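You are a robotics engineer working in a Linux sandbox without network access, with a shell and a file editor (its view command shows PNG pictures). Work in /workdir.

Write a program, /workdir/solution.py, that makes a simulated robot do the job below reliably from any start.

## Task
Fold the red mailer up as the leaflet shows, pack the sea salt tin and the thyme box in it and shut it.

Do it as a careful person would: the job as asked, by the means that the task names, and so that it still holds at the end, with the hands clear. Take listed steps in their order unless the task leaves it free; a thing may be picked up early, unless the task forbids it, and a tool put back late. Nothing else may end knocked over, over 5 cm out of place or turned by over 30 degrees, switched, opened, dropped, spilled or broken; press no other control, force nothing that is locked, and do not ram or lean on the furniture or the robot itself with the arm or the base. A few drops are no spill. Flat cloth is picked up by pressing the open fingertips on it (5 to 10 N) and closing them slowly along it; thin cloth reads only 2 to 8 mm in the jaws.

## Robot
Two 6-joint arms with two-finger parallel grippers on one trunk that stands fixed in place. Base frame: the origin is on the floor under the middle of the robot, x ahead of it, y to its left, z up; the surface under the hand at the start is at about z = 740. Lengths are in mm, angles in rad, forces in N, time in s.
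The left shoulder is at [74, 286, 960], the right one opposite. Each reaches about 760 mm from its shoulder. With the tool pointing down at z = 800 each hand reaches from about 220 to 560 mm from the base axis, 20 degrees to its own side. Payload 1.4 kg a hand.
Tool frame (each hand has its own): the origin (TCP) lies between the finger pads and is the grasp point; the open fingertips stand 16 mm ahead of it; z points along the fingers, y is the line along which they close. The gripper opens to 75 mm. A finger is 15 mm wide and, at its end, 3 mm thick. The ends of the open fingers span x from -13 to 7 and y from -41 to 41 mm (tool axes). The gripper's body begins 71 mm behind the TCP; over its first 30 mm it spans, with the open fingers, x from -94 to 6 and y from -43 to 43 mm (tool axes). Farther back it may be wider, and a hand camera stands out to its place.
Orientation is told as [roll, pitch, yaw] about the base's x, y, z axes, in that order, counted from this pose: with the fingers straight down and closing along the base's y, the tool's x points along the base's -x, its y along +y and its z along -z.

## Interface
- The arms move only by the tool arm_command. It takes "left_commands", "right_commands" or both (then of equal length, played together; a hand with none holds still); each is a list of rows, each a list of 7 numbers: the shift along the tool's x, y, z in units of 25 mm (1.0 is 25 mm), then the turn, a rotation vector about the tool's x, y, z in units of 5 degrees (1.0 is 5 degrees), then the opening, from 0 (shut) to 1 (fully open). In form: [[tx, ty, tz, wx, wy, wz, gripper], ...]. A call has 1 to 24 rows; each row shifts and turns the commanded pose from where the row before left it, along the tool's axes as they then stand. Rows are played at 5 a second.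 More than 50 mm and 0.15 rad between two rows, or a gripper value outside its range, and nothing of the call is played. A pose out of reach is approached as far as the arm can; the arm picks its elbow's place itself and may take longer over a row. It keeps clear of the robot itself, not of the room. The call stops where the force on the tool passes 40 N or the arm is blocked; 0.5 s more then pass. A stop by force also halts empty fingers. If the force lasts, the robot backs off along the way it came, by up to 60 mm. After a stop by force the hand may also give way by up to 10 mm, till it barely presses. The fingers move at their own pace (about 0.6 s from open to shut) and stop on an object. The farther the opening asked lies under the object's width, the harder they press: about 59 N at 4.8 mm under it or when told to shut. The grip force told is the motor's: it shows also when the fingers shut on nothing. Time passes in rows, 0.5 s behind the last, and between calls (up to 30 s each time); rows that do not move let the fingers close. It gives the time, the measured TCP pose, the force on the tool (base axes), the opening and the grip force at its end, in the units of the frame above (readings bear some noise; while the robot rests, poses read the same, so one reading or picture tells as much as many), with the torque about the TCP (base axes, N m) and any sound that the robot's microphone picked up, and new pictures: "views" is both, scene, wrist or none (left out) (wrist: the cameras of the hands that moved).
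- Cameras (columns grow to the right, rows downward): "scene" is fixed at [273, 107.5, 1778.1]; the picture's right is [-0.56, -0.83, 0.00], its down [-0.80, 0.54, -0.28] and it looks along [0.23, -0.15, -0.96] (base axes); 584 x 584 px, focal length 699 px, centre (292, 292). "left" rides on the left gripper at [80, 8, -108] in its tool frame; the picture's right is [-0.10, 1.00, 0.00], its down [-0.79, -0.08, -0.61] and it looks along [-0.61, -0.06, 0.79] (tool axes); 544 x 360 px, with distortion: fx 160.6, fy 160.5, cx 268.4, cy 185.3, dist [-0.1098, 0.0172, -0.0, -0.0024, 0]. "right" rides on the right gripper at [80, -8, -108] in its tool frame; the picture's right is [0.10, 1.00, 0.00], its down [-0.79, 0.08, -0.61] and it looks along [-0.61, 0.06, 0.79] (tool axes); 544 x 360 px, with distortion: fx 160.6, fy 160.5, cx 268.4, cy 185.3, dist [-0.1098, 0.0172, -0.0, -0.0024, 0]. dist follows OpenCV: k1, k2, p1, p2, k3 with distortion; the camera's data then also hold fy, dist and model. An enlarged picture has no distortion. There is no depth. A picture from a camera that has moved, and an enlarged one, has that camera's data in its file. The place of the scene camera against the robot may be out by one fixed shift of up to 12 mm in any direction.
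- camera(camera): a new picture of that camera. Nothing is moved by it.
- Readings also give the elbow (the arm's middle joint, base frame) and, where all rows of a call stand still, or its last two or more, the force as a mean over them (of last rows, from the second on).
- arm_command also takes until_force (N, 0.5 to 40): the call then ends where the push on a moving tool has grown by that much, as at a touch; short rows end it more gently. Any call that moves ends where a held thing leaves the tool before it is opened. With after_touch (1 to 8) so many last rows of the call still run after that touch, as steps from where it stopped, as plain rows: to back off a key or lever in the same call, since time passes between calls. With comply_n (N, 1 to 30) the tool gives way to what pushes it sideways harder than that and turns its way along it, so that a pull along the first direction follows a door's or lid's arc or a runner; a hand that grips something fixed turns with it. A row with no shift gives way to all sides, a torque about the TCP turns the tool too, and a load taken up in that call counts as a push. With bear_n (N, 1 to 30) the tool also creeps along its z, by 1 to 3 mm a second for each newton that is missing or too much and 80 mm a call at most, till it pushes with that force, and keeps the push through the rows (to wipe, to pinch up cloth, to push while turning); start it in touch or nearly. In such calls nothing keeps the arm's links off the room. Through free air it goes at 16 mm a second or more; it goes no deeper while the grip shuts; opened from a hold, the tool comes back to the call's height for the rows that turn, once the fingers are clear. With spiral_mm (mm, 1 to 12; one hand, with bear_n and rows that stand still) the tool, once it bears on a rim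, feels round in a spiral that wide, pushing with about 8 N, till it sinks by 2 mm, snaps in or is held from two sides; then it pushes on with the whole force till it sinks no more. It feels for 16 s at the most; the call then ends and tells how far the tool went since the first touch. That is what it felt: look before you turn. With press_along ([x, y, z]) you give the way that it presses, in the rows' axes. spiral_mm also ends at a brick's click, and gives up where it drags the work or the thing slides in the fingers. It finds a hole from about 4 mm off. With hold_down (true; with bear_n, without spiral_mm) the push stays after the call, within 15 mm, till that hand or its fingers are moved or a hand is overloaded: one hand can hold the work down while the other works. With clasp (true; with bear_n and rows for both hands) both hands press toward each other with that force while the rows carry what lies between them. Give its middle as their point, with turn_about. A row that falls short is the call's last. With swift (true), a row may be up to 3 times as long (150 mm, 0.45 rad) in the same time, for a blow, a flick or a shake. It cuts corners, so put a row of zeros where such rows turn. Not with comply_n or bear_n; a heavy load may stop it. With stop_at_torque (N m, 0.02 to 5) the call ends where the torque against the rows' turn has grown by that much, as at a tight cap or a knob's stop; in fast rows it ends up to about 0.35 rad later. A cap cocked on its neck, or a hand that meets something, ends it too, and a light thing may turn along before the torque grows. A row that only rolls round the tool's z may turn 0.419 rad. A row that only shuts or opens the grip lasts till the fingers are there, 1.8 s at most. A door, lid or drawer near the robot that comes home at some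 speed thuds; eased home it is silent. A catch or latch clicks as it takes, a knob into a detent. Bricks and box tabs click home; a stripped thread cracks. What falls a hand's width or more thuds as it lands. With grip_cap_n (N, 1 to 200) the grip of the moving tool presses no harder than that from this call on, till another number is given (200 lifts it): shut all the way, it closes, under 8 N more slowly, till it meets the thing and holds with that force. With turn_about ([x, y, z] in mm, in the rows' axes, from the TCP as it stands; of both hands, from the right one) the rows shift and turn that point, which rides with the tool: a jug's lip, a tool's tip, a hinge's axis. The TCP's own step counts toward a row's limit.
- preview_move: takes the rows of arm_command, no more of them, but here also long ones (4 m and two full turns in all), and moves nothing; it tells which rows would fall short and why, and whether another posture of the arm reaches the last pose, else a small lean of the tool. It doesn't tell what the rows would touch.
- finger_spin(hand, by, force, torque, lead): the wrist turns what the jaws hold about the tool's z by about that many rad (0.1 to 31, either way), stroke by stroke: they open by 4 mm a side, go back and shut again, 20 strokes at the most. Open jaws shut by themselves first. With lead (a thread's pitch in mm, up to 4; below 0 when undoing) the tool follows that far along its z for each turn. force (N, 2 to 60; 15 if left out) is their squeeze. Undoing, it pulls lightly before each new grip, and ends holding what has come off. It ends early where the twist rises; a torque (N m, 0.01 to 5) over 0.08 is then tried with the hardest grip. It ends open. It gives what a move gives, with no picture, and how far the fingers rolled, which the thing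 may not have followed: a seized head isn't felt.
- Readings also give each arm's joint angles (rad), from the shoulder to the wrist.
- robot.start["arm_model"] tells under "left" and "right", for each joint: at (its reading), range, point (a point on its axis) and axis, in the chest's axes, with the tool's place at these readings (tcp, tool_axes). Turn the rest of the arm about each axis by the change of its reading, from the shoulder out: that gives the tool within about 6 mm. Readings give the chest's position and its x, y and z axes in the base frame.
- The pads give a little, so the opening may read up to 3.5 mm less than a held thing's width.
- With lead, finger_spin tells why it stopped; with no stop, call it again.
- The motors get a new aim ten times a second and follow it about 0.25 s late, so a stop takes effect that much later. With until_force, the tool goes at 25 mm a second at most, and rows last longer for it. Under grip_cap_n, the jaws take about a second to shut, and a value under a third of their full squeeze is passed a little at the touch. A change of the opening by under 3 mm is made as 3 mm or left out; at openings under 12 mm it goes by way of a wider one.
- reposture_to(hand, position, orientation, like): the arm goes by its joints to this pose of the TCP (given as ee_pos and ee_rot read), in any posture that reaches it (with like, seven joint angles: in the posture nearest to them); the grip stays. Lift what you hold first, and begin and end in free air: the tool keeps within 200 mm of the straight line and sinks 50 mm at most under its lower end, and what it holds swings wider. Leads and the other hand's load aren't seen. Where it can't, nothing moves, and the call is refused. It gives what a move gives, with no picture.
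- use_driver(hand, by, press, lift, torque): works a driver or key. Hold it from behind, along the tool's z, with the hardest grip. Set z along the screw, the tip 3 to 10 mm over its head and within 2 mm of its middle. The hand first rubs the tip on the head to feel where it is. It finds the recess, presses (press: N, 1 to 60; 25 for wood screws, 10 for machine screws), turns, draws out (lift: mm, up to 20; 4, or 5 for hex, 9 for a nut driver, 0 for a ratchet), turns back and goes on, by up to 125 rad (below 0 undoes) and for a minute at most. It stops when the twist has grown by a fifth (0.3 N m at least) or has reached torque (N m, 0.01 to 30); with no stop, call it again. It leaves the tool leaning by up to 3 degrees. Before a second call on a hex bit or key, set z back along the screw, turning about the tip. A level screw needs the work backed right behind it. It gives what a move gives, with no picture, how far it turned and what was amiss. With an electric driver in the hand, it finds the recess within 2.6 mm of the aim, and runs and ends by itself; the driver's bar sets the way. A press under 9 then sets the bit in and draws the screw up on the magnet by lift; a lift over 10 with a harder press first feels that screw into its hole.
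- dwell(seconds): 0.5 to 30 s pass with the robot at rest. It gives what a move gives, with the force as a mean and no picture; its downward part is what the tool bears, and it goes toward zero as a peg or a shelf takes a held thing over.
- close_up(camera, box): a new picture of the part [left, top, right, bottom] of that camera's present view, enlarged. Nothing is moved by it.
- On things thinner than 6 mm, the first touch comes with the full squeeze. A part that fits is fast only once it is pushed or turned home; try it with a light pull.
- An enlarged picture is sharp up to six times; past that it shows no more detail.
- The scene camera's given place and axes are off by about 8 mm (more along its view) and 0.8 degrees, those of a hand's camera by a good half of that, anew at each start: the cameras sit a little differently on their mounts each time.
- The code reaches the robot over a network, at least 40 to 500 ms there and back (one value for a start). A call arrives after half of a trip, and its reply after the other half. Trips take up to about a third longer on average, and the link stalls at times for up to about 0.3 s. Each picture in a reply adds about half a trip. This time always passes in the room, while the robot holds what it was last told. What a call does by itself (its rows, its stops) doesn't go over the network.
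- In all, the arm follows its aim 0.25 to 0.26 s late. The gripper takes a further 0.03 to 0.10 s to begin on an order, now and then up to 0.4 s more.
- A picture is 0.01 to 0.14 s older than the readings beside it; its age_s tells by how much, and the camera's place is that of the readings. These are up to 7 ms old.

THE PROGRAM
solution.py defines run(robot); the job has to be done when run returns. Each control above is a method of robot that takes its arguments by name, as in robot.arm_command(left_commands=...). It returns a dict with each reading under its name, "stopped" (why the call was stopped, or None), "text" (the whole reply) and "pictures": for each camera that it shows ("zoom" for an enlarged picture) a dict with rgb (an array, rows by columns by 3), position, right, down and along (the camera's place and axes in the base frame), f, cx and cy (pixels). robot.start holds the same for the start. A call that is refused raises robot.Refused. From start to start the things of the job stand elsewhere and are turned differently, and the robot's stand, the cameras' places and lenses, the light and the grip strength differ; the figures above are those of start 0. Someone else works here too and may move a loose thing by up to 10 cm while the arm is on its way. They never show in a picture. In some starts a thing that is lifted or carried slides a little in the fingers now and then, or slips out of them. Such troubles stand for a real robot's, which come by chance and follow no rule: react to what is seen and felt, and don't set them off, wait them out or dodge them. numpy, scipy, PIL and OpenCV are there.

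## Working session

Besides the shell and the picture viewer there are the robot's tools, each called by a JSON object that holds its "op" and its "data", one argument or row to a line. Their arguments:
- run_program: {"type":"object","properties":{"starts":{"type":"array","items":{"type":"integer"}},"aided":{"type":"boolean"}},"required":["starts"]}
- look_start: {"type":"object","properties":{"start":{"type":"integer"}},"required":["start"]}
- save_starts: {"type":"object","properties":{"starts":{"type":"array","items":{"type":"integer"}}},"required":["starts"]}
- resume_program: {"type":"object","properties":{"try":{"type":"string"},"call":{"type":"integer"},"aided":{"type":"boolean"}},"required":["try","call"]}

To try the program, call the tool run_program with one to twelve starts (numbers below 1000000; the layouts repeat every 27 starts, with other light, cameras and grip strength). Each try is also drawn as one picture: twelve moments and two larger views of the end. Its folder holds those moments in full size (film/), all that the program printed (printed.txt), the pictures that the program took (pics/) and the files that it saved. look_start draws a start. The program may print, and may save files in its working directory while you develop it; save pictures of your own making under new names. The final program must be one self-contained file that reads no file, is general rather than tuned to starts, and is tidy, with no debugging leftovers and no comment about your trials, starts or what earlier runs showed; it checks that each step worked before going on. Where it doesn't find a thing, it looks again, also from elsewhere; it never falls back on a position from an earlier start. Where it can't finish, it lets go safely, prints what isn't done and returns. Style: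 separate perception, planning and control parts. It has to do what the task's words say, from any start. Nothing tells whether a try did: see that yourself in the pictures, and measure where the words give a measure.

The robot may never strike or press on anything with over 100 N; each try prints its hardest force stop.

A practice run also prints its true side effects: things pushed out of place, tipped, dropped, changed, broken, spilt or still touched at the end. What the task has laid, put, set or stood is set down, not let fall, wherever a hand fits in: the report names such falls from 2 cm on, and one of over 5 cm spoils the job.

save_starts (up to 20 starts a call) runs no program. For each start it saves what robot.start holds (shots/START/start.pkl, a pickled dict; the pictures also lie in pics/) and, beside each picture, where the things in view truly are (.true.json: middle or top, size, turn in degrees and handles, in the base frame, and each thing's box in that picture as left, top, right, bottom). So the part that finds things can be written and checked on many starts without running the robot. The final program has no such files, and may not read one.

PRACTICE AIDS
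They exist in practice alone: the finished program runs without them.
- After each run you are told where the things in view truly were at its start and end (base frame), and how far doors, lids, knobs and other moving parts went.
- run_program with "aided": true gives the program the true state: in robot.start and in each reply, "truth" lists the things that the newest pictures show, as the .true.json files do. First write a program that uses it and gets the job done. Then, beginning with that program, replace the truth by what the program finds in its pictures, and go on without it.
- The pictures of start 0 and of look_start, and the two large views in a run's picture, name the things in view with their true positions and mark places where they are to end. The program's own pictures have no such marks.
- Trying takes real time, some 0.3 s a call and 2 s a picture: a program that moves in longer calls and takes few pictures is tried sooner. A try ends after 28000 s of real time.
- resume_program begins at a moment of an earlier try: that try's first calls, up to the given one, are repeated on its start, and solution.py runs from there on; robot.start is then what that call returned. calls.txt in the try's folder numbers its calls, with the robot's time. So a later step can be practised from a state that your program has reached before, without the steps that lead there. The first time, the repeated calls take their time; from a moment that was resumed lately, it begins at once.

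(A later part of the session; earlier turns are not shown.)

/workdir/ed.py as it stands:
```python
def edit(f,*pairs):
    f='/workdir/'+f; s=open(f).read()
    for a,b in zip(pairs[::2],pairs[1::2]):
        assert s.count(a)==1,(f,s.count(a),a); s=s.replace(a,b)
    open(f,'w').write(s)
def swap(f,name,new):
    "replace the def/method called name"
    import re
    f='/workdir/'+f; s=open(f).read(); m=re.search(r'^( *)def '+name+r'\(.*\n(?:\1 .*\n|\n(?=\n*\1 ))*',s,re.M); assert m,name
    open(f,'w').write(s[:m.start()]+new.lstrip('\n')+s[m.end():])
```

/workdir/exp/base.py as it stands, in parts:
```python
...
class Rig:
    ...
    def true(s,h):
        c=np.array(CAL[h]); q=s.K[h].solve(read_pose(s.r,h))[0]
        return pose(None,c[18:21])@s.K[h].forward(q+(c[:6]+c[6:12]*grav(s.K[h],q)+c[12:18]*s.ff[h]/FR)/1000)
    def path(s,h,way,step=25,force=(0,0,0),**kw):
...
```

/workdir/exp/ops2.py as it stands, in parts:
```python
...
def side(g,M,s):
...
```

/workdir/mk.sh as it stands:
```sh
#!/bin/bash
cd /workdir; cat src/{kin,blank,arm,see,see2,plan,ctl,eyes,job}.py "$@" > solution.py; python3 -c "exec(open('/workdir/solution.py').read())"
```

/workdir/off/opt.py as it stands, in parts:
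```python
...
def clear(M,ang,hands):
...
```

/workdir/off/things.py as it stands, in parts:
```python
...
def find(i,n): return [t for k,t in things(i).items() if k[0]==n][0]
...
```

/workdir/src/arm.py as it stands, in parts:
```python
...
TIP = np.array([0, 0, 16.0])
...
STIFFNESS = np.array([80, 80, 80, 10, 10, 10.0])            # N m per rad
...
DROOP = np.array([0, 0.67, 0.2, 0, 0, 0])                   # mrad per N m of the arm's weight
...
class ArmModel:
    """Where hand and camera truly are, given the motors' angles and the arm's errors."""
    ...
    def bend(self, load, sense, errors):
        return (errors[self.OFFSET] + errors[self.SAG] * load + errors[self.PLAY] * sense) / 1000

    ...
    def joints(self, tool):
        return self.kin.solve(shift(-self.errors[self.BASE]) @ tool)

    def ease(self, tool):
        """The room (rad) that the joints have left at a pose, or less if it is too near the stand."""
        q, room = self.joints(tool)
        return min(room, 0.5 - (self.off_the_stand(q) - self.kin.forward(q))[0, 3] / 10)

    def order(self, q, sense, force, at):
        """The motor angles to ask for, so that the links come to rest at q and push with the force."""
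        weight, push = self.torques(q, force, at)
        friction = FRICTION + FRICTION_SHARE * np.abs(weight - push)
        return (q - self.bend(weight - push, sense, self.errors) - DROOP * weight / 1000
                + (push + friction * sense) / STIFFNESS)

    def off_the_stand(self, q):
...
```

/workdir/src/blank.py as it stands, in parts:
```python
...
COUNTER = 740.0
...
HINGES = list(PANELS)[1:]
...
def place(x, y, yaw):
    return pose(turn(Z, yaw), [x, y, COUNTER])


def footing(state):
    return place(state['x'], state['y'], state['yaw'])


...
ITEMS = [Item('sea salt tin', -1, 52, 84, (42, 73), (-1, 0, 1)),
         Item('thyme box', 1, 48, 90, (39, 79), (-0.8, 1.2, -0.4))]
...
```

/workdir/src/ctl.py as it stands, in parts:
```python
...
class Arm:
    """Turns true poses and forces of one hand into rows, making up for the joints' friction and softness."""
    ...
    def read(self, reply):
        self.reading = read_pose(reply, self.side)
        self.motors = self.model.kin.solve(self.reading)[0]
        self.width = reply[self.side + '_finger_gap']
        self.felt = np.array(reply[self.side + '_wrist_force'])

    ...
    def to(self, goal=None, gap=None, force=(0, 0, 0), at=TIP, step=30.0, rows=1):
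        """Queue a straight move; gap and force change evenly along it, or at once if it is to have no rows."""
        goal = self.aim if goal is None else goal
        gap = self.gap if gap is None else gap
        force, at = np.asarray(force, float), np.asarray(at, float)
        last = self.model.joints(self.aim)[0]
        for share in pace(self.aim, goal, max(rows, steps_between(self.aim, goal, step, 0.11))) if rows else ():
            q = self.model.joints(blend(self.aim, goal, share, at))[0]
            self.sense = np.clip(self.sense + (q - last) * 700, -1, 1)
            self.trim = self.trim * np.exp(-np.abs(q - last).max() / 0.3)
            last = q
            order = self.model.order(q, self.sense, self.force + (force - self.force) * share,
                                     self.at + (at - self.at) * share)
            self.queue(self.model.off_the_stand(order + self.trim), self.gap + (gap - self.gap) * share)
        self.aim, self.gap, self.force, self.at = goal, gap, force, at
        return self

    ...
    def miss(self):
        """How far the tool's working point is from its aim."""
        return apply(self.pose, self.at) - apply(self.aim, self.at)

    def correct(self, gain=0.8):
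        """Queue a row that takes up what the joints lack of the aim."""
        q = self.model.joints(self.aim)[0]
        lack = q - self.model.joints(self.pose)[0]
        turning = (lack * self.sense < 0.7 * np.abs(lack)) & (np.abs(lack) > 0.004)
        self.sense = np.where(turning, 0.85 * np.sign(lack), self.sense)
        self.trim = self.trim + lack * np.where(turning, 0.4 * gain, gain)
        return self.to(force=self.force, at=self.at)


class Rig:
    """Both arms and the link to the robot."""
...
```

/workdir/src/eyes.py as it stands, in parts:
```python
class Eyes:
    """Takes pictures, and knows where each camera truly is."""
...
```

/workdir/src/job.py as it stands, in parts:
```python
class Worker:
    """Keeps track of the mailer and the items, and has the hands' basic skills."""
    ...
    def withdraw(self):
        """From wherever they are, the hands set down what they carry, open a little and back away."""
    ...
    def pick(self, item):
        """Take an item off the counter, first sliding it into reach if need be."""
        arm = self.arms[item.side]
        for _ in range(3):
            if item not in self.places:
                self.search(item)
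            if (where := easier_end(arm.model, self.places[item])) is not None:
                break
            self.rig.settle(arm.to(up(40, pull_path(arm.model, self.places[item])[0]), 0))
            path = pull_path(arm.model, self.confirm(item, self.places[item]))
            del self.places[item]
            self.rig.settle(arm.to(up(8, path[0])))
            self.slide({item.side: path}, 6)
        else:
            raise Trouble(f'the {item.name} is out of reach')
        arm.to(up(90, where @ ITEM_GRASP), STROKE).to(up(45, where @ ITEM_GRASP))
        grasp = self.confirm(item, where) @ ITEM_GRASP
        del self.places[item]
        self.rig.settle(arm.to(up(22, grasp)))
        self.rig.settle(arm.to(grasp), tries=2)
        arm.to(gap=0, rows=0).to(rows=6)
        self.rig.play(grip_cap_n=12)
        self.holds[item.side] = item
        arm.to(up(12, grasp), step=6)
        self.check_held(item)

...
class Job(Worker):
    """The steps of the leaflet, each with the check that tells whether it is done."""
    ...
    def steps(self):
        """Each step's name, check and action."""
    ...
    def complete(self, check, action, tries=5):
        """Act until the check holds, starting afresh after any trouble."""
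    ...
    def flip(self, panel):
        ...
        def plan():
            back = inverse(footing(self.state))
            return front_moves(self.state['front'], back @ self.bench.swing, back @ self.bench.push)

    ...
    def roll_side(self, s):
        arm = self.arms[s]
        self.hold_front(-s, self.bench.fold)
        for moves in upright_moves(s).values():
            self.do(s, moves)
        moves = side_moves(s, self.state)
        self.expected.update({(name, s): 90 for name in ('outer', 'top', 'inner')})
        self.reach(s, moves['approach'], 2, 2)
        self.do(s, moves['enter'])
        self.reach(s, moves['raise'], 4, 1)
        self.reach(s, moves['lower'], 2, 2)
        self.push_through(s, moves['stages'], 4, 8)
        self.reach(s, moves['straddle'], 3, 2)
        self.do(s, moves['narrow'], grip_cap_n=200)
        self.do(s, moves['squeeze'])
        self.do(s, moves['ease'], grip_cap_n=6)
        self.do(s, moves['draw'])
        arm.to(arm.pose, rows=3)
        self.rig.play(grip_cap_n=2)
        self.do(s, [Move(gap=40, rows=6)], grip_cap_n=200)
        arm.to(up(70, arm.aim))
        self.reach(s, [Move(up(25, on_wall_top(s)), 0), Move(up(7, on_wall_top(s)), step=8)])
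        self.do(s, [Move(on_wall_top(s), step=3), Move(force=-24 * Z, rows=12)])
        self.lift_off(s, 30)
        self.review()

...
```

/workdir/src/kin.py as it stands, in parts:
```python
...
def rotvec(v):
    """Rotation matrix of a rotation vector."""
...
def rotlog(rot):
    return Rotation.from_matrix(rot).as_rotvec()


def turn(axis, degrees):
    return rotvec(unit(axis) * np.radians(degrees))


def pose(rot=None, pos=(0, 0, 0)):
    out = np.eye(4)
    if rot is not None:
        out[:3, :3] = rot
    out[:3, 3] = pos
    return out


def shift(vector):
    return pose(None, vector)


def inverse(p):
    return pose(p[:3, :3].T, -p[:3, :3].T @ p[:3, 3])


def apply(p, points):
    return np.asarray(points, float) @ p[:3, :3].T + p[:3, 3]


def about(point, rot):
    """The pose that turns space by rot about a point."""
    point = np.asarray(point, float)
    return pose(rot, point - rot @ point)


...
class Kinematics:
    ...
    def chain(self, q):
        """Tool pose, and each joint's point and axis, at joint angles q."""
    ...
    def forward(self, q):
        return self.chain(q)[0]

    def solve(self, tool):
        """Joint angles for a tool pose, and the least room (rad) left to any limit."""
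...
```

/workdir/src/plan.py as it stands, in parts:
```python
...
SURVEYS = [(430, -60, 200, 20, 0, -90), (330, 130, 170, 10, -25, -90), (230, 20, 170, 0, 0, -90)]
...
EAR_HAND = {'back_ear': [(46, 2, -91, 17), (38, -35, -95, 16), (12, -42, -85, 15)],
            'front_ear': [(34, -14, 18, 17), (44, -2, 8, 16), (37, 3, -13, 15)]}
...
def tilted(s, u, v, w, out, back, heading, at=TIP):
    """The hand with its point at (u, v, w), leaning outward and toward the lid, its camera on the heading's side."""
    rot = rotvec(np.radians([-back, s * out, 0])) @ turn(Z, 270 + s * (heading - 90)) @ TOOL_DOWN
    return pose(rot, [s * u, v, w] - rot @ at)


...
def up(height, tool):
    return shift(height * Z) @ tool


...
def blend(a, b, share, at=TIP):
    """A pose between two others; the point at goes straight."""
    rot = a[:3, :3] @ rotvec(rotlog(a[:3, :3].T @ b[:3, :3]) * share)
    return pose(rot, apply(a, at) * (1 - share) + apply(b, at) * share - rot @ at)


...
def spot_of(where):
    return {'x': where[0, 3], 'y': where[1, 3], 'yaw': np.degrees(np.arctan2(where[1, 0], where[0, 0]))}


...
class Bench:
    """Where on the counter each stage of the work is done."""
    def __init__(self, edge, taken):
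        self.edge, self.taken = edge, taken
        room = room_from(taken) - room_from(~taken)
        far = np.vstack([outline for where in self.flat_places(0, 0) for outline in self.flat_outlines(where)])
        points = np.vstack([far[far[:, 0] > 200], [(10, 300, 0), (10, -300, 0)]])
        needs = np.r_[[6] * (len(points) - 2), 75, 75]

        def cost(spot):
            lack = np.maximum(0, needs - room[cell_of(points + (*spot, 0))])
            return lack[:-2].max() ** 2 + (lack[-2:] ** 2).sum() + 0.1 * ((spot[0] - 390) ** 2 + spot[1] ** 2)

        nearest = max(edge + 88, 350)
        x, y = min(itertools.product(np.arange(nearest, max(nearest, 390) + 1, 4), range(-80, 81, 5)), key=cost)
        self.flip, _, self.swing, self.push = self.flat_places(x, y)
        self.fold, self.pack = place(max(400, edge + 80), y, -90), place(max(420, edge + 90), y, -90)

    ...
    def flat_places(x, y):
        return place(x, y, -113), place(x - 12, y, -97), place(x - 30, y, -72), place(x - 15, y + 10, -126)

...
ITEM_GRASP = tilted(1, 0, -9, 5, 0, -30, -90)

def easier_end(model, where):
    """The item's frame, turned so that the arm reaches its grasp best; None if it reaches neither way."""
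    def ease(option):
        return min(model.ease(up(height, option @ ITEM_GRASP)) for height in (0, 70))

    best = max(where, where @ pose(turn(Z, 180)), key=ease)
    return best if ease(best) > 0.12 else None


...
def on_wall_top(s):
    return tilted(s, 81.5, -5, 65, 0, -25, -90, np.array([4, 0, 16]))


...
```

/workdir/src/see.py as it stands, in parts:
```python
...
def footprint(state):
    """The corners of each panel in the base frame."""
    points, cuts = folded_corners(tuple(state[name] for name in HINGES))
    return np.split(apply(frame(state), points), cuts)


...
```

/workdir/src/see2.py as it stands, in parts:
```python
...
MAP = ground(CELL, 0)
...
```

```bash
cd /workdir; cat > off/dry2.py <<'E'
"dry run with ideal robot and perception. usage: dry2.py layouts edge,leaflet,cy laststep"
import os; os.environ['OMP_NUM_THREADS']=os.environ['OPENBLAS_NUM_THREADS']='1'
import sys,pickle; C={}; exec(open('/workdir/off/chk.py').read(),C); sys.path.insert(0,'/workdir/off'); from things import find
for _f in 'kin blank arm see see2 plan ctl eyes job'.split(): exec(compile(open(f'/workdir/src/{_f}.py').read(),_f,'exec'))
class Fake:
    class Refused(Exception): pass
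    start=pickle.load(open('/workdir/shots/9/start.pkl','rb'))
    def dwell(s,**k): return dict(text='')
LIM=dict(room=12,tab=10,guard=-3,body=6,fing=2,arms=40); worst={}
def low(k,v,tag=''):
    if v<worst.get(k,(LIM[k],))[0]:
        f=sys._getframe()
        while f.f_code.co_filename!='job' or f.f_code.co_name in('go','do','reach','approach','push_through'): f=f.f_back
        worst[k]=(v,'%s@%s%d'%(tag,f.f_code.co_name[:5],f.f_lineno))
short=lambda n:str(n) if not isinstance(n,tuple) else n[0]+'LR'[n[1]>0]
ot=Arm.to; og=ArmModel.off_the_stand
def to(s,goal=None,gap=None,force=(0,0,0),at=TIP,step=30,rows=1):
    a0=s.aim; n=len(s.rows); ot(s,goal,gap,force,at,step,rows); h=s.side[0]
    for c,g in s.rows[n:]:
        q,r=s.model.kin.solve(c); rg=s.model.kin.range; low('room',r*100,h+str(np.minimum(q-rg[:,0],rg[:,1]-q).argmin()+1))
    q=s.model.joints(s.aim)[0]; low('guard',s.model.kin.forward(q)[0,3]-og(s.model,q)[0,3],h)
    free=step==30 and rows==1 and not np.any(force) and not J.holds.get(1 if h=='r' else -1) in('front','tuck')
    for sh in ((.2,.4,.6,.8,1) if free else (1,)):
        st={**J.state,**J.expected} if J.late else J.state
        c=C['check'](s.side,blend(a0,s.aim,sh),s.gap,footing(st),st,['floor']); low('tab',c['tab'],h)
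        for k in('body','fing') if free else (): low(k,c[k][0],h+':'+short(c[k][1]))
    if np.any(force): J.late=True
    s.width=52 if J.holds.get(1 if h=='r' else -1) in ITEMS else s.gap
    return s
Arm.to=to; Arm.pose=property(lambda s:s.aim if hasattr(s,'aim') else s.reading)
def play(s,**k):
    A=[a.rows or [(a.command,a.gap)] for a in s.arms.values()]; n=max(map(len,A))
    for i in range(n-1,-1,-3): low('arms',C['arms_dist'](*A[0][min(i,len(A[0])-1)],*A[1][min(i,len(A[1])-1)]))
    for a,r in zip(s.arms.values(),A): a.command=r[-1][0]; a.rows=[]
Rig.play=play; Eyes.view=lambda *a:None; fit_item=lambda v,i,w,s:(w,1)
def look(s,*a): s.rig.play(); s.state={**s.state,**s.expected}; s.expected={}; s.late=False
def survey(s):
    t=find(N,'red mailer'); s.state.update(x=t['centre'][0],y=t['centre'][1],yaw=t['yaw']); s.true={}
    for it in ITEMS: t=find(N,it.name); s.places[it]=s.true[it]=place(*t['centre'][:2],t['yaw']+90)
    s.bench=Bench(EDGE,(MAP[...,0]>LEAF)|(MAP[...,1]<CY-385)|(MAP[...,1]>CY+385))
    for k,a in s.arms.items(): a.aim=a.command=place(385,0,-90)@tilted(k,*SURVEYS[0])
def sight(s,it,g): s.rig.play(); s.true[it]=g; return g
def search(s,it,v=()): s.places[it]=s.true[it]
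osl=Worker.slide
def slide(s,paths,f):
    osl(s,paths,f)
    if len(paths)==1:
        (k,p),=paths.items(); it=ITEMS[k>0]; s.true[it]=shift(apply(p[-1],TIP)-apply(p[0],TIP))@s.true[it]; print(N,'pull',k)
Worker.look,Worker.survey,Worker.sight,Worker.search,Worker.slide=look,survey,sight,search,slide
for N in eval(sys.argv[1]):
  for EDGE,LEAF,CY in eval(sys.argv[2]):
    J=Job(Fake()); J.late=False
    for i,(name,check,act) in enumerate(list(J.steps())[:int(sys.argv[3])]):
        for k in range(3):
            if check(): break
            act(); J.rig.play() if 0 else 0
            if 'aside' in name: it=act.args[0]; worst['to']=(J.places[it][0,3],',%d'%J.places[it][1,3])
        else: print(N,name,'NOT DONE')
        if worst: print(N,EDGE,CY,i,act.func.__name__,' '.join('%s=%.0f%s'%(k,*v) for k,v in worst.items())); worst.clear()
E
time python3 off/dry2.py [9] [[250,720,0]] 99
```

```text
9 250 0 1 put_aside to=528,280
9 pull 1
9 250 0 2 put_aside to=528,-272
9 250 0 3 flip room=8r4@flip327Traceback (most recent call last):
  File "/workdir/off/dry2.py", line 59, in <module>
    if worst: print(N,EDGE,CY,i,act.func.__name__,' '.join('%s=%.0f%s'%(k,*v) for k,v in worst.items())); worst.clear()
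                                ^^^^^^^^
AttributeError: 'function' object has no attribute 'func'

real	0m4.654s
user	0m4.476s
sys	0m0.176s
```

```bash
cd /workdir; sed -i "s/act.func.__name__/getattr(act,'func',act).__name__/" off/dry2.py; time python3 off/dry2.py [9] [[250,720,0],[200,620,-50],[350,830,25]] 99
```

```text
9 250 0 1 put_aside to=528,280
9 pull 1
9 250 0 2 put_aside to=528,-272
9 250 0 3 flip room=8r4@flip327
9 250 0 7 raise_front fing=-1l:front@raise344
9 250 0 9 fold_ear room=10l6@hold_205
9 250 0 17 fold_tuck room=-6r4@hold_222
9 shut the lid NOT DONE
9 250 0 20 shut fing=-1r:front@shut464
9 200 -50 1 put_aside to=528,268
9 pull 1
9 200 -50 2 put_aside to=528,-300
9 200 -50 3 flip guard=-8r@flip324
9 200 -50 7 raise_front guard=-25l@raise337 fing=-1l:front@raise344
9 200 -50 17 fold_tuck room=-23r4@hold_222
9 200 -50 19 fold_wing room=12r4@fold_453
9 shut the lid NOT DONE
9 200 -50 20 shut fing=-1r:front@shut464
9 350 25 1 put_aside to=544,344
9 350 25 3 flip room=-10r4@flip327
9 350 25 7 raise_front room=-31l4@raise342 fing=-1l:front@raise344
9 350 25 9 fold_ear room=1l6@hold_206
9 pull 1
9 350 25 17 fold_tuck room=-21r4@hold_222
9 350 25 18 fold_wing room=0l4@fold_453
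9 350 25 19 fold_wing room=6r4@fold_453
9 shut the lid NOT DONE
9 350 25 20 shut room=1r4@shut468 fing=-1r:front@shut464
real	0m52.536s
user	0m49.703s
sys	0m2.823s
```

```bash
cd /workdir; python3 - <<'E'
from ed import *
edit('src/arm.py','''    def ease(self''','''    def nearest(self, tool, at):
        """Joint angles for a pose; where the wrist is at its limit, the hand turns a little about its point."""
        for _ in range(6):
            q = self.joints(tool)[0]
            excess = (q - q.clip(*(self.kin.range + (0.08, -0.08)).T))[3:]
            if np.abs(excess).max() < 0.005:
                break
            tool = about(apply(tool, at), rotvec(-0.8 * excess @ self.kin.chain(q)[2][3:])) @ tool
        return q

    def ease(self''','''        return (q - self.bend(weight - push, sense, self.errors) - DROOP * weight / 1000
                + (push + friction * sense) / STIFFNESS)
''','''        motors = q - self.bend(weight - push, sense, self.errors) - DROOP * weight / 1000
        return (motors + (push + friction * sense) / STIFFNESS).clip(*(self.kin.range + (0.02, -0.02)).T)
''')
edit('src/ctl.py','last = self.model.joints(self.aim)[0]','last = self.model.nearest(self.aim, self.at)',
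'q = self.model.joints(blend(self.aim, goal, share, at))[0]','q = self.model.nearest(blend(self.aim, goal, share, at), at)',
'        q = self.model.joints(self.aim)[0]','        q = self.model.nearest(self.aim, self.at)')
edit('src/plan.py','nearest = max(edge + 88, 350)','nearest = max(edge + 74, 350)',
'place(max(400, edge + 80), y, -90), place(max(420, edge + 90), y, -90)','place(max(400, edge + 68), y, -90), place(max(420, edge + 72), 0, -90)',
'place(x - 30, y, -72), place(x - 15, y + 10, -126)','place(min(x - 30, 365), y, -72), place(x - 15, y + 10, -126)')
edit('src/job.py','''        self.expected.update({(name, s): 90 for name in ('outer', 'top', 'inner')})''','''        self.expected.update({(name, s): 90 for name in ('outer', 'top', 'inner', *EAR_HAND)}, back=89)''')
edit('off/dry2.py',"    q=s.model.joints(s.aim)[0];","    q=s.model.joints(s.aim)[0]; low('lean',-57*np.linalg.norm(rotlog(s.aim[:3,:3].T@s.model.kin.forward(s.model.nearest(s.aim,s.at))[:3,:3])),h) if step!=30 or np.any(force) else 0;","room=12,","room=1,lean=-1,")
E
time python3 off/dry2.py [9] [[250,720,0],[200,620,-50],[200,620,25],[350,830,25],[350,830,-40]] 99 | grep -v "aside\|pull\|fing=-1.:front@\(raise\|shut\)[0-9]*$" &
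python3 off/dry2.py "range(27)" [[250,720,0]] 4 | sed 's/ 250 0//;s/put_aside //' | tr '\n' ';'; wait
```

```text
0 1 to=528,252;1 1 to=524,316;1 pull 1;1 2 to=528,-272;2 1 to=568,228;3 2 to=528,-272;5 1 to=524,316;5 2 to=524,-312;6 1 to=556,236;6 2 to=524,-312;7 1 to=528,252;8 1 to=528,252;9 1 to=528,280;9 pull 1;9 2 to=528,-272;10 2 to=528,-272;11 1 to=556,236;14 1 to=580,224;16 2 to=524,-312;19 1 to=528,252;20 1 to=612,228;21 2 to=528,-288;22 pull 1;22 2 to=528,-272;23 1 to=568,228;24 pull -1;24 1 to=524,316;24 2 to=528,-288;26 1 to=528,252;9 250 0 11 roll_side fing=-0r:tuck@lift_44
9 250 0 14 roll_side fing=-0l:tuck@lift_44
9 200 -50 3 flip guard=-8r@flip324
9 200 -50 11 roll_side fing=-0r:tuck@lift_44
9 200 -50 14 roll_side fing=-0l:tuck@lift_44
9 200 25 3 flip guard=-8r@flip324
9 200 25 11 roll_side fing=-0r:tuck@lift_44
9 200 25 14 roll_side fing=-0l:tuck@lift_44
9 200 25 16 pack body=0r:outerR@pick184
9 350 25 3 flip lean=-5r@flip326
9 350 25 9 fold_ear lean=-2l@hold_205
9 350 25 11 roll_side fing=-0r:tuck@lift_44
9 350 25 14 roll_side fing=-0l:tuck@lift_44
9 350 -40 11 roll_side fing=-0r:tuck@lift_44
9 350 -40 14 roll_side fing=-0l:tuck@lift_44
real	1m23.846s
user	1m18.607s
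sys	0m4.603s
```

```bash
cd /workdir; python3 - <<'E'
from ed import *
swap('src/plan.py','easier_end','''
def easier_end(model, where, state):
    """The item's frame, turned so that the hand reaches its grasp best, clear of the mailer; None if neither way."""
    raised = np.array([point[:2] for point in np.vstack(footprint(state)) if point[2] > COUNTER + 30] + [(0, 0)])

    def ease(option):
        bulk = apply(option @ ITEM_GRASP, [(100, 0, -110), (0, 0, -85), (-80, 0, -60)])
        clearance = np.linalg.norm(bulk[:, None, :2] - raised, axis=2).min()
        return min(clearance / 100 - 0.45, *(model.ease(up(height, option @ ITEM_GRASP)) for height in (0, 70)))

    best = max(where, where @ pose(turn(Z, 180)), key=ease)
    return best if ease(best) > 0.12 else None
''')
edit('src/plan.py','81.5, -5, 65','81.5, -10, 65')
edit('src/job.py','easier_end(arm.model, self.places[item]))','easier_end(arm.model, self.places[item], self.state))')
E
cat > dev/h.py <<'E'


import pickle,sys,time,traceback,glob,os
np.set_printoptions(precision=1,suppress=True,linewidth=200)
RESUME=None; STOP=99
SH={k:(k[0]+k[-1] if isinstance(k,str) else 'LR'[k[1]>0]+''.join(w[0] for w in k[0].split('_'))) for k in HINGES}
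TN={k:'red mailer '+({'front':'front wall','back':'back wall','lid':'lid','tuck':'tuck flap'}[k] if isinstance(k,str) else ('left ','right ')[k[1]>0]+{'outer':'outer wall','top':'wall top','inner':'inner wall','front_ear':'front ear','back_ear':'back ear','wing':'lid wing'}[k[0]]) for k in HINGES}
class H: n=0; truth={}; fresh=set(); G=None; said={}; clock=0; looks=[]; out=[]; tally=None; step=0; job=None
def log(*a): print('[%d %.0f]'%(H.n,H.clock),*a,file=open('log.txt','a'))
def say(t): H.out.append(t); log('##',t)
def where_():
    f=sys._getframe(1); o=[]
    while f:
        if f.f_code.co_name in Job.__dict__ or f.f_code.co_name in('pick','hold_front','hold_tuck','slide','withdraw','search'): o.append('%s:%d'%(f.f_code.co_name,f.f_lineno-f.f_code.co_firstlineno))
        f=f.f_back
    return o[0] if o else ''
def true_pose(name,turned=0):
    t=H.truth[name]; return H.G@place(*t['centre'][:2],t['yaw']+turned)
_ask=Rig.ask
def ask(s,c,**k):
    H.n+=1; r=_ask(s,c,**k); H.clock=r.get('clock',H.clock)
    for t in r.get('truth',[]): H.truth[t['name']]=t; H.fresh.add(t['name'])
    for p in r.get('pictures',{}).values(): p['call']=H.n
    if c in('arm_command','dwell'):
        ex=[l[:160] for l in r['text'].split('\n') if not l.startswith(('left_','right_','chest','clock','left joints','right joints','stops so'))]
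        R=footing(H.job.state)[:3,:3].T
        log('  ',where_(),*['%s m%d,%d,%d g%.0f F%d,%d,%d'%(a.side[0],*(R@a.miss()).round(),a.width,*(R@a.felt).round()) for a in s.arms.values() if a.side+'_commands' in k],*ex)
    return r
Rig.ask=ask
def dump(v): return dict(name=v.name,lens={k:x for k,x in v.lens.items() if k!='rgb'},clear=cv2.imencode('.png',v.clear.astype('u1'))[1],pose=v.locate()[0])
_fit=fit_mailer
def fit_mailer(*a): r=_fit(*a); H.tally=r[1]; H.fitted=r[0]; return r
_track=track_mailer
def track_mailer(views,last,expected,*a):
    r=_track(views,last,expected,*a); st=H.fitted; T=None
    s=' '.join('%s%d/%d'%(v.name[0],*t) for v,t in zip(views,H.tally))+' @%.0f,%.0f,%.0f t%.0f'%(st['x'],st['y'],st['yaw'],st['tip'])
    if H.truth:
        E=spot_of(inverse(true_pose('red mailer'))@footing(st)); s+=' e%.1f,%.1f,%.1f T%d'%(E['x'],E['y'],E['yaw'],H.truth['red mailer']['tilt'])
        T={k:H.truth[TN[k]]['now'] for k in HINGES if TN[k] in H.fresh}|spot_of(true_pose('red mailer'))|{'tip':H.truth['red mailer']['tilt']}
    for k in HINGES:
        t=(T or {}).get(k,np.nan)
        if k in expected or abs(t-st[k])>4 or abs(st[k]-last[k])>4 or abs(t-H.said.get(k,0))>4: s+=' %s=%.0f(%.0f)'%(SH[k],st[k],t); H.said[k]=t if t==t else st[k]
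    log('LOOK' if r else 'LOST',where_(),s.replace('(nan)','')); H.fresh=set()
    H.looks.append(dict(views=[dump(v) for v in views],last=last,expected=dict(expected),more=a,truth=T,where=where_(),n=H.n,got=r)); return r
_fi=fit_item
def fit_item(views,item,where,steps):
    r=_fi(views,item,where,steps); s='%.0f,%.0f,%.0f %.2f'%(*spot_of(r[0]).values(),r[1])
    D=inverse(where)@r[0]; s+=' d%s%s'%(D[:3,3],np.degrees(rotlog(D[:3,:3])))
    if item.name in H.truth:
        t=H.truth[item.name]; s+=' e%s tilt%d uv%s'%(apply(r[0],9*Z)-apply(H.G,t['centre']),t.get('tilt',0),apply(inverse(true_pose('red mailer'))@H.G,t['centre']))
    log('ITEM',where_(),item.name[:3],s); H.looks.append(dict(views=[dump(v) for v in views],item=item.side,guess=where,steps=steps,n=H.n)); return r
_cal=Eyes.calibrate
def calibrate(s,views):
    r=_cal(s,views); say('cal%.2f'%(H.tally[:,0].sum()/H.tally[:,1].sum())+('' if r else '!')); log(H.tally.T)
    if r and H.truth: t=H.truth['red mailer']; H.G=footing(r)@inverse(place(*t['centre'][:2],t['yaw'])); log('gauge',footing(r)[:2,3]-t['centre'][:2],r['yaw']-t['yaw'])
    H.looks.append(dict(views=[dump(v)|dict(args=getattr(v.locate,'args',None)) for v in views],cal=r,truth=dict(H.truth),n=H.n)); return r
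Eyes.calibrate=calibrate
def save(job):
    job.rig.play()
    pickle.dump(dict(job={k:v for k,v in job.__dict__.items() if k not in('rig','arms','eyes','bench','places','packed','holds')},bench=job.bench and (job.bench.edge,job.bench.taken),places={i.side:p for i,p in job.places.items()},packed=[i.side for i in job.packed],holds=job.holds,
      arms={k:({n:getattr(a,n) for n in('command','sense','trim','force','at','aim','gap')},a.model.errors) for k,a in job.arms.items()},scene=job.eyes.scene_errors,H=(H.n,H.truth,H.G,H.said)),open('state_%d.pkl'%H.step,'wb'))
def run(robot):
    first=0; t0=time.time()
    if RESUME:
        d=glob.glob('/workdir/runs/%s'%RESUME[0])[0]; first=RESUME[1]; S=pickle.load(open(d+'/state_%d.pkl'%first,'rb'))
        robot.start.update(pickle.load(open(d+'/start.pkl','rb')))
    pickle.dump(dict(robot.start),open('start.pkl','wb')); H.job=job=Job(robot)
    if RESUME:
        job.__dict__.update(S['job']); job.bench=Bench(*S['bench']); job.places={ITEMS[s>0]:p for s,p in S['places'].items()}; job.packed={ITEMS[s>0] for s in S['packed']}; job.holds=S['holds']; job.eyes.scene_errors[:]=S['scene']; H.n,H.truth,H.G,H.said=S['H']
        for k,a in job.arms.items(): a.__dict__.update(S['arms'][k][0]); a.model.errors[:]=S['arms'][k][1]
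        job.rig.ask('dwell',seconds=.5)
    try:
        for H.step,(name,check,action) in list(enumerate(job.steps()))[first:STOP]:
            save(job); log('STEP',H.step,name); k=[0]
            def act():
                k[0]+=1
                if k[0]>1: say('%d#%d'%(H.step,k[0]))
                try: action()
                except Trouble as t:
                    tb=[f for f in traceback.extract_tb(t.__traceback__) if f.name in Job.__dict__ or f.name in('pick','hold_front','hold_tuck')]
                    say('%d!%s:%s'%(H.step,tb[-1].name if tb else '',str(t)[:60])); raise
            job.complete(check,act)
            if H.step==0: b=job.bench; log('bench',b.edge,b.flip[:2,3])
        H.step+=1; save(job); say('DONE')
    except Trouble as t: say('FAILED %d %s'%(H.step,str(t)[:40])); job.withdraw()
    except Exception: say(traceback.format_exc()[-500:])
    pickle.dump(H.looks,open('looks.pkl','wb')); print(' | '.join(H.out),'n=%d'%H.n)
E
./mk.sh dev/h.py
```

```text
(no output)
```

{"op": "run_program", "data": {
  "starts": [9,0,5],
  "aided": true
}}

```text
start 9: the program ran to its end; ended at 1223 s after 725 calls; force stops 2, the hardest at 40 N; side effects: none; picture: runs/059_start9/film.png
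truly, at the start (base frame, mm): red mailer middle [419.0, -27.0, 741.0], turned -90.0 degrees; sea salt tin middle [388.0, 271.0, 749.0], turned 149.0 degrees; red mailer inside top [423.0, -27.0, 743.0], turned -90.0 degrees; thyme box middle [570.0, -241.0, 749.0], turned -82.0 degrees; grooved side middle [339.0, -555.0, 764.0], turned 90.0 degrees; red mailer left front ear middle [337.0, 81.0, 741.0], turned to -0.0 degrees (shut 90.0, open 0.0); grooved side middle [410.0, -555.0, 764.0], turned -90.0 degrees; red mailer left inner wall middle [419.0, 159.0, 741.0], turned to 0.0 degrees (shut 90.0, open 0.0); red mailer left wall top middle [419.0, 126.0, 741.0], turned to 0.0 degrees (shut 90.0, open 0.0); red mailer left outer wall middle [419.0, 92.0, 741.0], turned to -0.0 degrees (shut 90.0, open 0.0); red mailer front wall middle [336.0, -27.0, 741.0], turned to 0.0 degrees (shut 90.0, open 0.0); red mailer left back ear middle [501.0, 81.0, 741.0], turned to 0.0 degrees (shut 90.0, open 0.0); carved tile middle [499.0, -540.0, 748.0], turned -96.0 degrees; carved tile middle [499.0, -620.0, 748.0], turned -86.0 degrees; red mailer back wall middle [502.0, -27.0, 741.0], turned to -0.0 degrees (shut 90.0, open 0.0); red mailer right inner wall middle [419.0, -213.0, 741.0], turned to 0.0 degrees (shut 90.0, open 0.0)
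truly, at the end (base frame, mm): red mailer middle [370.0, -37.0, 741.0], turned -172.0 degrees; red mailer inside top [370.0, -41.0, 743.0], turned -172.0 degrees; red mailer tuck flap middle [363.0, 7.0, 865.0], turned to 63.5 degrees (shut 90.0, open 0.0); red mailer back wall middle [378.0, -90.0, 772.0], turned to 88.9 degrees (shut 90.0, open 0.0); red mailer lid middle [372.0, -54.0, 838.0], turned to 46.5 degrees (shut 90.0, open 0.0); red mailer front wall middle [362.0, 15.0, 772.0], turned to 90.8 degrees (shut 90.0, open 0.0); red mailer left lid wing middle [443.0, -28.0, 823.0], turned to 99.4 degrees (shut 90.0, open 0.0); red mailer right back ear middle [290.0, -79.0, 771.0], turned to 89.5 degrees (shut 90.0, open 0.0); red mailer left wall top middle [454.0, -25.0, 802.0], turned to 93.2 degrees (shut 90.0, open 0.0); red mailer right lid wing middle [275.0, -63.0, 833.0], turned to 19.0 degrees (shut 90.0, open 0.0); red mailer left outer wall middle [457.0, -24.0, 772.0], turned to 89.6 degrees (shut 90.0, open 0.0); red mailer right inner wall middle [280.0, -50.0, 801.0], turned to 82.4 degrees (shut 90.0, open 0.0); red mailer right wall top middle [250.0, -55.0, 796.0], turned to 37.0 degrees (shut 90.0, open 0.0); red mailer right outer wall middle [266.0, -52.0, 767.0], turned to 56.7 degrees (shut 90.0, open 0.0); red mailer right front ear middle [281.0, -21.0, 770.0], turned to 87.7 degrees (shut 90.0, open 0.0); grooved side middle [410.0, -555.0, 764.0], turned -90.0 degrees
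truly, parts that move: red mailer left front ear turns from 90 (shut) to 0 (open) degrees: -0 at the start, -28 to 147.5 on the way, 89.5 at the end; red mailer left inner wall turns from 90 (shut) to 0 (open) degrees: 0 at the start, 0 to 111.2 on the way, 86.1 at the end; red mailer left wall top turns from 90 (shut) to 0 (open) degrees: 0 at the start, -0.1 to 96.2 on the way, 93.2 at the end; red mailer left outer wall turns from 90 (shut) to 0 (open) degrees: -0 at the start, -0.1 to 90.2 on the way, 89.6 at the end; red mailer front wall turns from 90 (shut) to 0 (open) degrees: 0 at the start, 0 to 148.6 on the way, 90.8 at the end; red mailer left back ear turns from 90 (shut) to 0 (open) degrees: 0 at the start, -31.9 to 149.8 on the way, 89.5 at the end; red mailer back wall turns from 90 (shut) to 0 (open) degrees: -0 at the start, -0 to 147.9 on the way, 88.9 at the end; red mailer right inner wall turns from 90 (shut) to 0 (open) degrees: 0 at the start, 0 to 113.1 on the way, 82.4 at the end
cal0.95 | 1!pick:the sea salt tin has moved | 1#2 | 5#2 | 15!hold_front:the mailer has moved | 15#2 | 20#2 | 20!shut:the mailer was lost from sight | 20#3 | 20!shut:the mailer was lost from sight | 20#4 | 20!shut:stopped in row 12 (right hand): the force on the tool passed | 20#5 | 20!shut:stopped in row 10 (right hand): the force on the tool passed | FAILED 20 stopped in row 10 (right hand): the forc n=725

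start 0: the program ran to its end; ended at 529 s after 283 calls; force stops 0; side effects: none; picture: runs/059_start0/film.png
truly, at the start (base frame, mm): red mailer middle [473.0, -49.0, 741.0], turned -97.0 degrees; sea salt tin middle [374.0, 216.0, 749.0], turned -77.0 degrees; red mailer inside top [477.0, -50.0, 743.0], turned -97.0 degrees; thyme box middle [426.0, -377.0, 749.0], turned 42.0 degrees; red mailer right front ear middle [379.0, -146.0, 741.0], turned to -0.0 degrees (shut 90.0, open 0.0); red mailer right inner wall middle [450.0, -234.0, 741.0], turned to 0.0 degrees (shut 90.0, open 0.0); red mailer right wall top middle [454.0, -201.0, 741.0], turned to 0.0 degrees (shut 90.0, open 0.0); red mailer right outer wall middle [458.0, -167.0, 741.0], turned to -0.0 degrees (shut 90.0, open 0.0); red mailer right back ear middle [541.0, -166.0, 741.0], turned to 0.0 degrees (shut 90.0, open 0.0); red mailer front wall middle [391.0, -39.0, 741.0], turned to 0.0 degrees (shut 90.0, open 0.0); red mailer left front ear middle [406.0, 68.0, 741.0], turned to -0.0 degrees (shut 90.0, open 0.0); red mailer back wall middle [556.0, -60.0, 741.0], turned to -0.0 degrees (shut 90.0, open 0.0); red mailer right lid wing middle [624.0, -168.0, 741.0], turned to 0.0 degrees (shut 90.0, open 0.0); red mailer left outer wall middle [488.0, 69.0, 741.0], turned to -0.0 degrees (shut 90.0, open 0.0); red mailer left wall top middle [493.0, 103.0, 741.0], turned to 0.0 degrees (shut 90.0, open 0.0); red mailer left inner wall middle [497.0, 136.0, 741.0], turned to 0.0 degrees (shut 90.0, open 0.0)
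truly, at the end (base frame, mm): red mailer middle [411.0, -10.0, 741.0], turned -90.0 degrees; sea salt tin middle [529.0, 244.0, 749.0], turned -7.0 degrees; red mailer inside top [415.0, -10.0, 743.0], turned -90.0 degrees; thyme box middle [426.0, -377.0, 749.0], turned 42.0 degrees; red mailer left inner wall middle [412.0, 174.0, 753.0], turned to 21.6 degrees (shut 90.0, open 0.0); red mailer right inner wall middle [410.0, -194.0, 752.0], turned to 20.4 degrees (shut 90.0, open 0.0); red mailer left lid wing middle [479.0, 89.0, 853.0], turned to -1.9 degrees (shut 90.0, open 0.0); red mailer right lid wing middle [480.0, -110.0, 852.0], turned to -9.2 degrees (shut 90.0, open 0.0); red mailer left wall top middle [412.0, 143.0, 742.0], turned to -0.1 degrees (shut 90.0, open 0.0); red mailer right wall top middle [410.0, -163.0, 742.0], turned to -0.3 degrees (shut 90.0, open 0.0); red mailer left back ear middle [479.0, 95.0, 769.0], turned to -27.0 degrees (shut 90.0, open 0.0); red mailer right back ear middle [477.0, -116.0, 769.0], turned to -27.4 degrees (shut 90.0, open 0.0); red mailer left outer wall middle [412.0, 109.0, 742.0], turned to 0.4 degrees (shut 90.0, open 0.0); red mailer right outer wall middle [410.0, -129.0, 742.0], turned to 0.0 degrees (shut 90.0, open 0.0); red mailer left front ear middle [354.0, 98.0, 770.0], turned to -12.3 degrees (shut 90.0, open 0.0); red mailer right front ear middle [352.0, -117.0, 770.0], turned to -13.3 degrees (shut 90.0, open 0.0)
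truly, parts that move: red mailer right front ear turns from 90 (shut) to 0 (open) degrees: -0 at the start, -27.9 to 0.6 on the way, -13.3 at the end; red mailer right inner wall turns from 90 (shut) to 0 (open) degrees: 0 at the start, 0 to 47.5 on the way, 20.4 at the end; red mailer right wall top turns from 90 (shut) to 0 (open) degrees: 0 at the start, -0.3 to 0.2 on the way, -0.3 at the end; red mailer right outer wall turns from 90 (shut) to 0 (open) degrees: -0 at the start, -0.1 to 2.3 on the way, 0 at the end; red mailer right back ear turns from 90 (shut) to 0 (open) degrees: 0 at the start, -50.8 to 12.9 on the way, -27.4 at the end; red mailer front wall turns from 90 (shut) to 0 (open) degrees: 0 at the start, 0 to 148.5 on the way, 88.6 at the end; red mailer left front ear turns from 90 (shut) to 0 (open) degrees: -0 at the start, -27.9 to -0 on the way, -12.3 at the end; red mailer back wall turns from 90 (shut) to 0 (open) degrees: -0 at the start, -0 to 152.6 on the way, 82.5 at the end
cal0.92 | 9!hold_front:the mailer was lost from sight | 9#2 | 9#3 | 9#4 | 9#5 | FAILED 9 the mailer was lost from sight n=283

start 5: the program ran to its end; ended at 988 s after 596 calls; force stops 0; side effects: none; picture: runs/059_start5/film.png
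truly, at the start (base frame, mm): red mailer middle [507.0, 4.0, 741.0], turned 83.0 degrees; sea salt tin middle [290.0, 331.0, 749.0], turned 61.0 degrees; red mailer inside top [503.0, 4.0, 743.0], turned 83.0 degrees; thyme box middle [461.0, -302.0, 749.0], turned -6.0 degrees; red mailer right lid wing middle [355.0, 122.0, 741.0], turned to 0.0 degrees (shut 90.0, open 0.0); red mailer tuck flap middle [266.0, 33.0, 741.0], turned to -0.0 degrees (shut 90.0, open 0.0); red mailer lid middle [343.0, 23.0, 741.0], turned to -0.0 degrees (shut 90.0, open 0.0); grooved side middle [290.0, -455.0, 764.0], turned 90.0 degrees; red mailer right back ear middle [438.0, 121.0, 741.0], turned to 0.0 degrees (shut 90.0, open 0.0); grooved side middle [360.0, -455.0, 764.0], turned -90.0 degrees; red mailer back wall middle [424.0, 14.0, 741.0], turned to -0.0 degrees (shut 90.0, open 0.0); red mailer left lid wing middle [332.0, -75.0, 741.0], turned to 0.0 degrees (shut 90.0, open 0.0); red mailer right outer wall middle [521.0, 122.0, 741.0], turned to -0.0 degrees (shut 90.0, open 0.0); red mailer right wall top middle [525.0, 156.0, 741.0], turned to 0.0 degrees (shut 90.0, open 0.0); carved tile middle [450.0, -440.0, 748.0], turned -96.0 degrees; red mailer right inner wall middle [529.0, 189.0, 741.0], turned to 0.0 degrees (shut 90.0, open 0.0)
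truly, at the end (base frame, mm): red mailer middle [450.0, -10.0, 741.0], turned -92.0 degrees; sea salt tin middle [451.0, 29.0, 752.0], turned -2.0 degrees; thyme box middle [446.0, -46.0, 752.0], turned -2.0 degrees; red mailer right wall top middle [446.0, -95.0, 802.0], turned to 93.4 degrees (shut 90.0, open 0.0); red mailer right lid wing middle [444.0, -82.0, 814.0], turned to 101.2 degrees (shut 90.0, open 0.0); red mailer right outer wall middle [446.0, -98.0, 772.0], turned to 89.6 degrees (shut 90.0, open 0.0); red mailer left wall top middle [453.0, 75.0, 802.0], turned to 93.6 degrees (shut 90.0, open 0.0); red mailer right inner wall middle [447.0, -91.0, 772.0], turned to 85.9 degrees (shut 90.0, open 0.0); red mailer left lid wing middle [450.0, 63.0, 814.0], turned to 101.4 degrees (shut 90.0, open 0.0); red mailer left outer wall middle [453.0, 79.0, 772.0], turned to 89.6 degrees (shut 90.0, open 0.0); red mailer left inner wall middle [453.0, 72.0, 772.0], turned to 85.7 degrees (shut 90.0, open 0.0); red mailer lid middle [460.0, -10.0, 832.0], turned to 54.0 degrees (shut 90.0, open 0.0); red mailer tuck flap middle [392.0, -7.0, 856.0], turned to 45.9 degrees (shut 90.0, open 0.0); carved tile middle [450.0, -440.0, 748.0], turned -96.0 degrees; red mailer back wall middle [502.0, -12.0, 772.0], turned to 90.9 degrees (shut 90.0, open 0.0); red mailer front wall middle [398.0, -8.0, 772.0], turned to 90.8 degrees (shut 90.0, open 0.0)
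truly, parts that move: red mailer right lid wing turns from 90 (shut) to 0 (open) degrees: 0 at the start, -0.1 to 169.6 on the way, 101.2 at the end; red mailer tuck flap turns from 90 (shut) to 0 (open) degrees: -0 at the start, -0.2 to 115.5 on the way, 45.9 at the end; red mailer lid turns from 90 (shut) to 0 (open) degrees: -0 at the start, -35.2 to 87.4 on the way, 54 at the end; red mailer right back ear turns from 90 (shut) to 0 (open) degrees: 0 at the start, -18.6 to 149.2 on the way, 89.5 at the end; red mailer back wall turns from 90 (shut) to 0 (open) degrees: -0 at the start, -0 to 143.1 on the way, 90.9 at the end; red mailer left lid wing turns from 90 (shut) to 0 (open) degrees: 0 at the start, -13.9 to 169.7 on the way, 101.4 at the end; red mailer right outer wall turns from 90 (shut) to 0 (open) degrees: -0 at the start, -0 to 90.3 on the way, 89.6 at the end; red mailer right wall top turns from 90 (shut) to 0 (open) degrees: 0 at the start, -0.2 to 94.9 on the way, 93.4 at the end
cal0.95 | 15!pick:the sea salt tin has moved | 15#2 | DONE n=596
```

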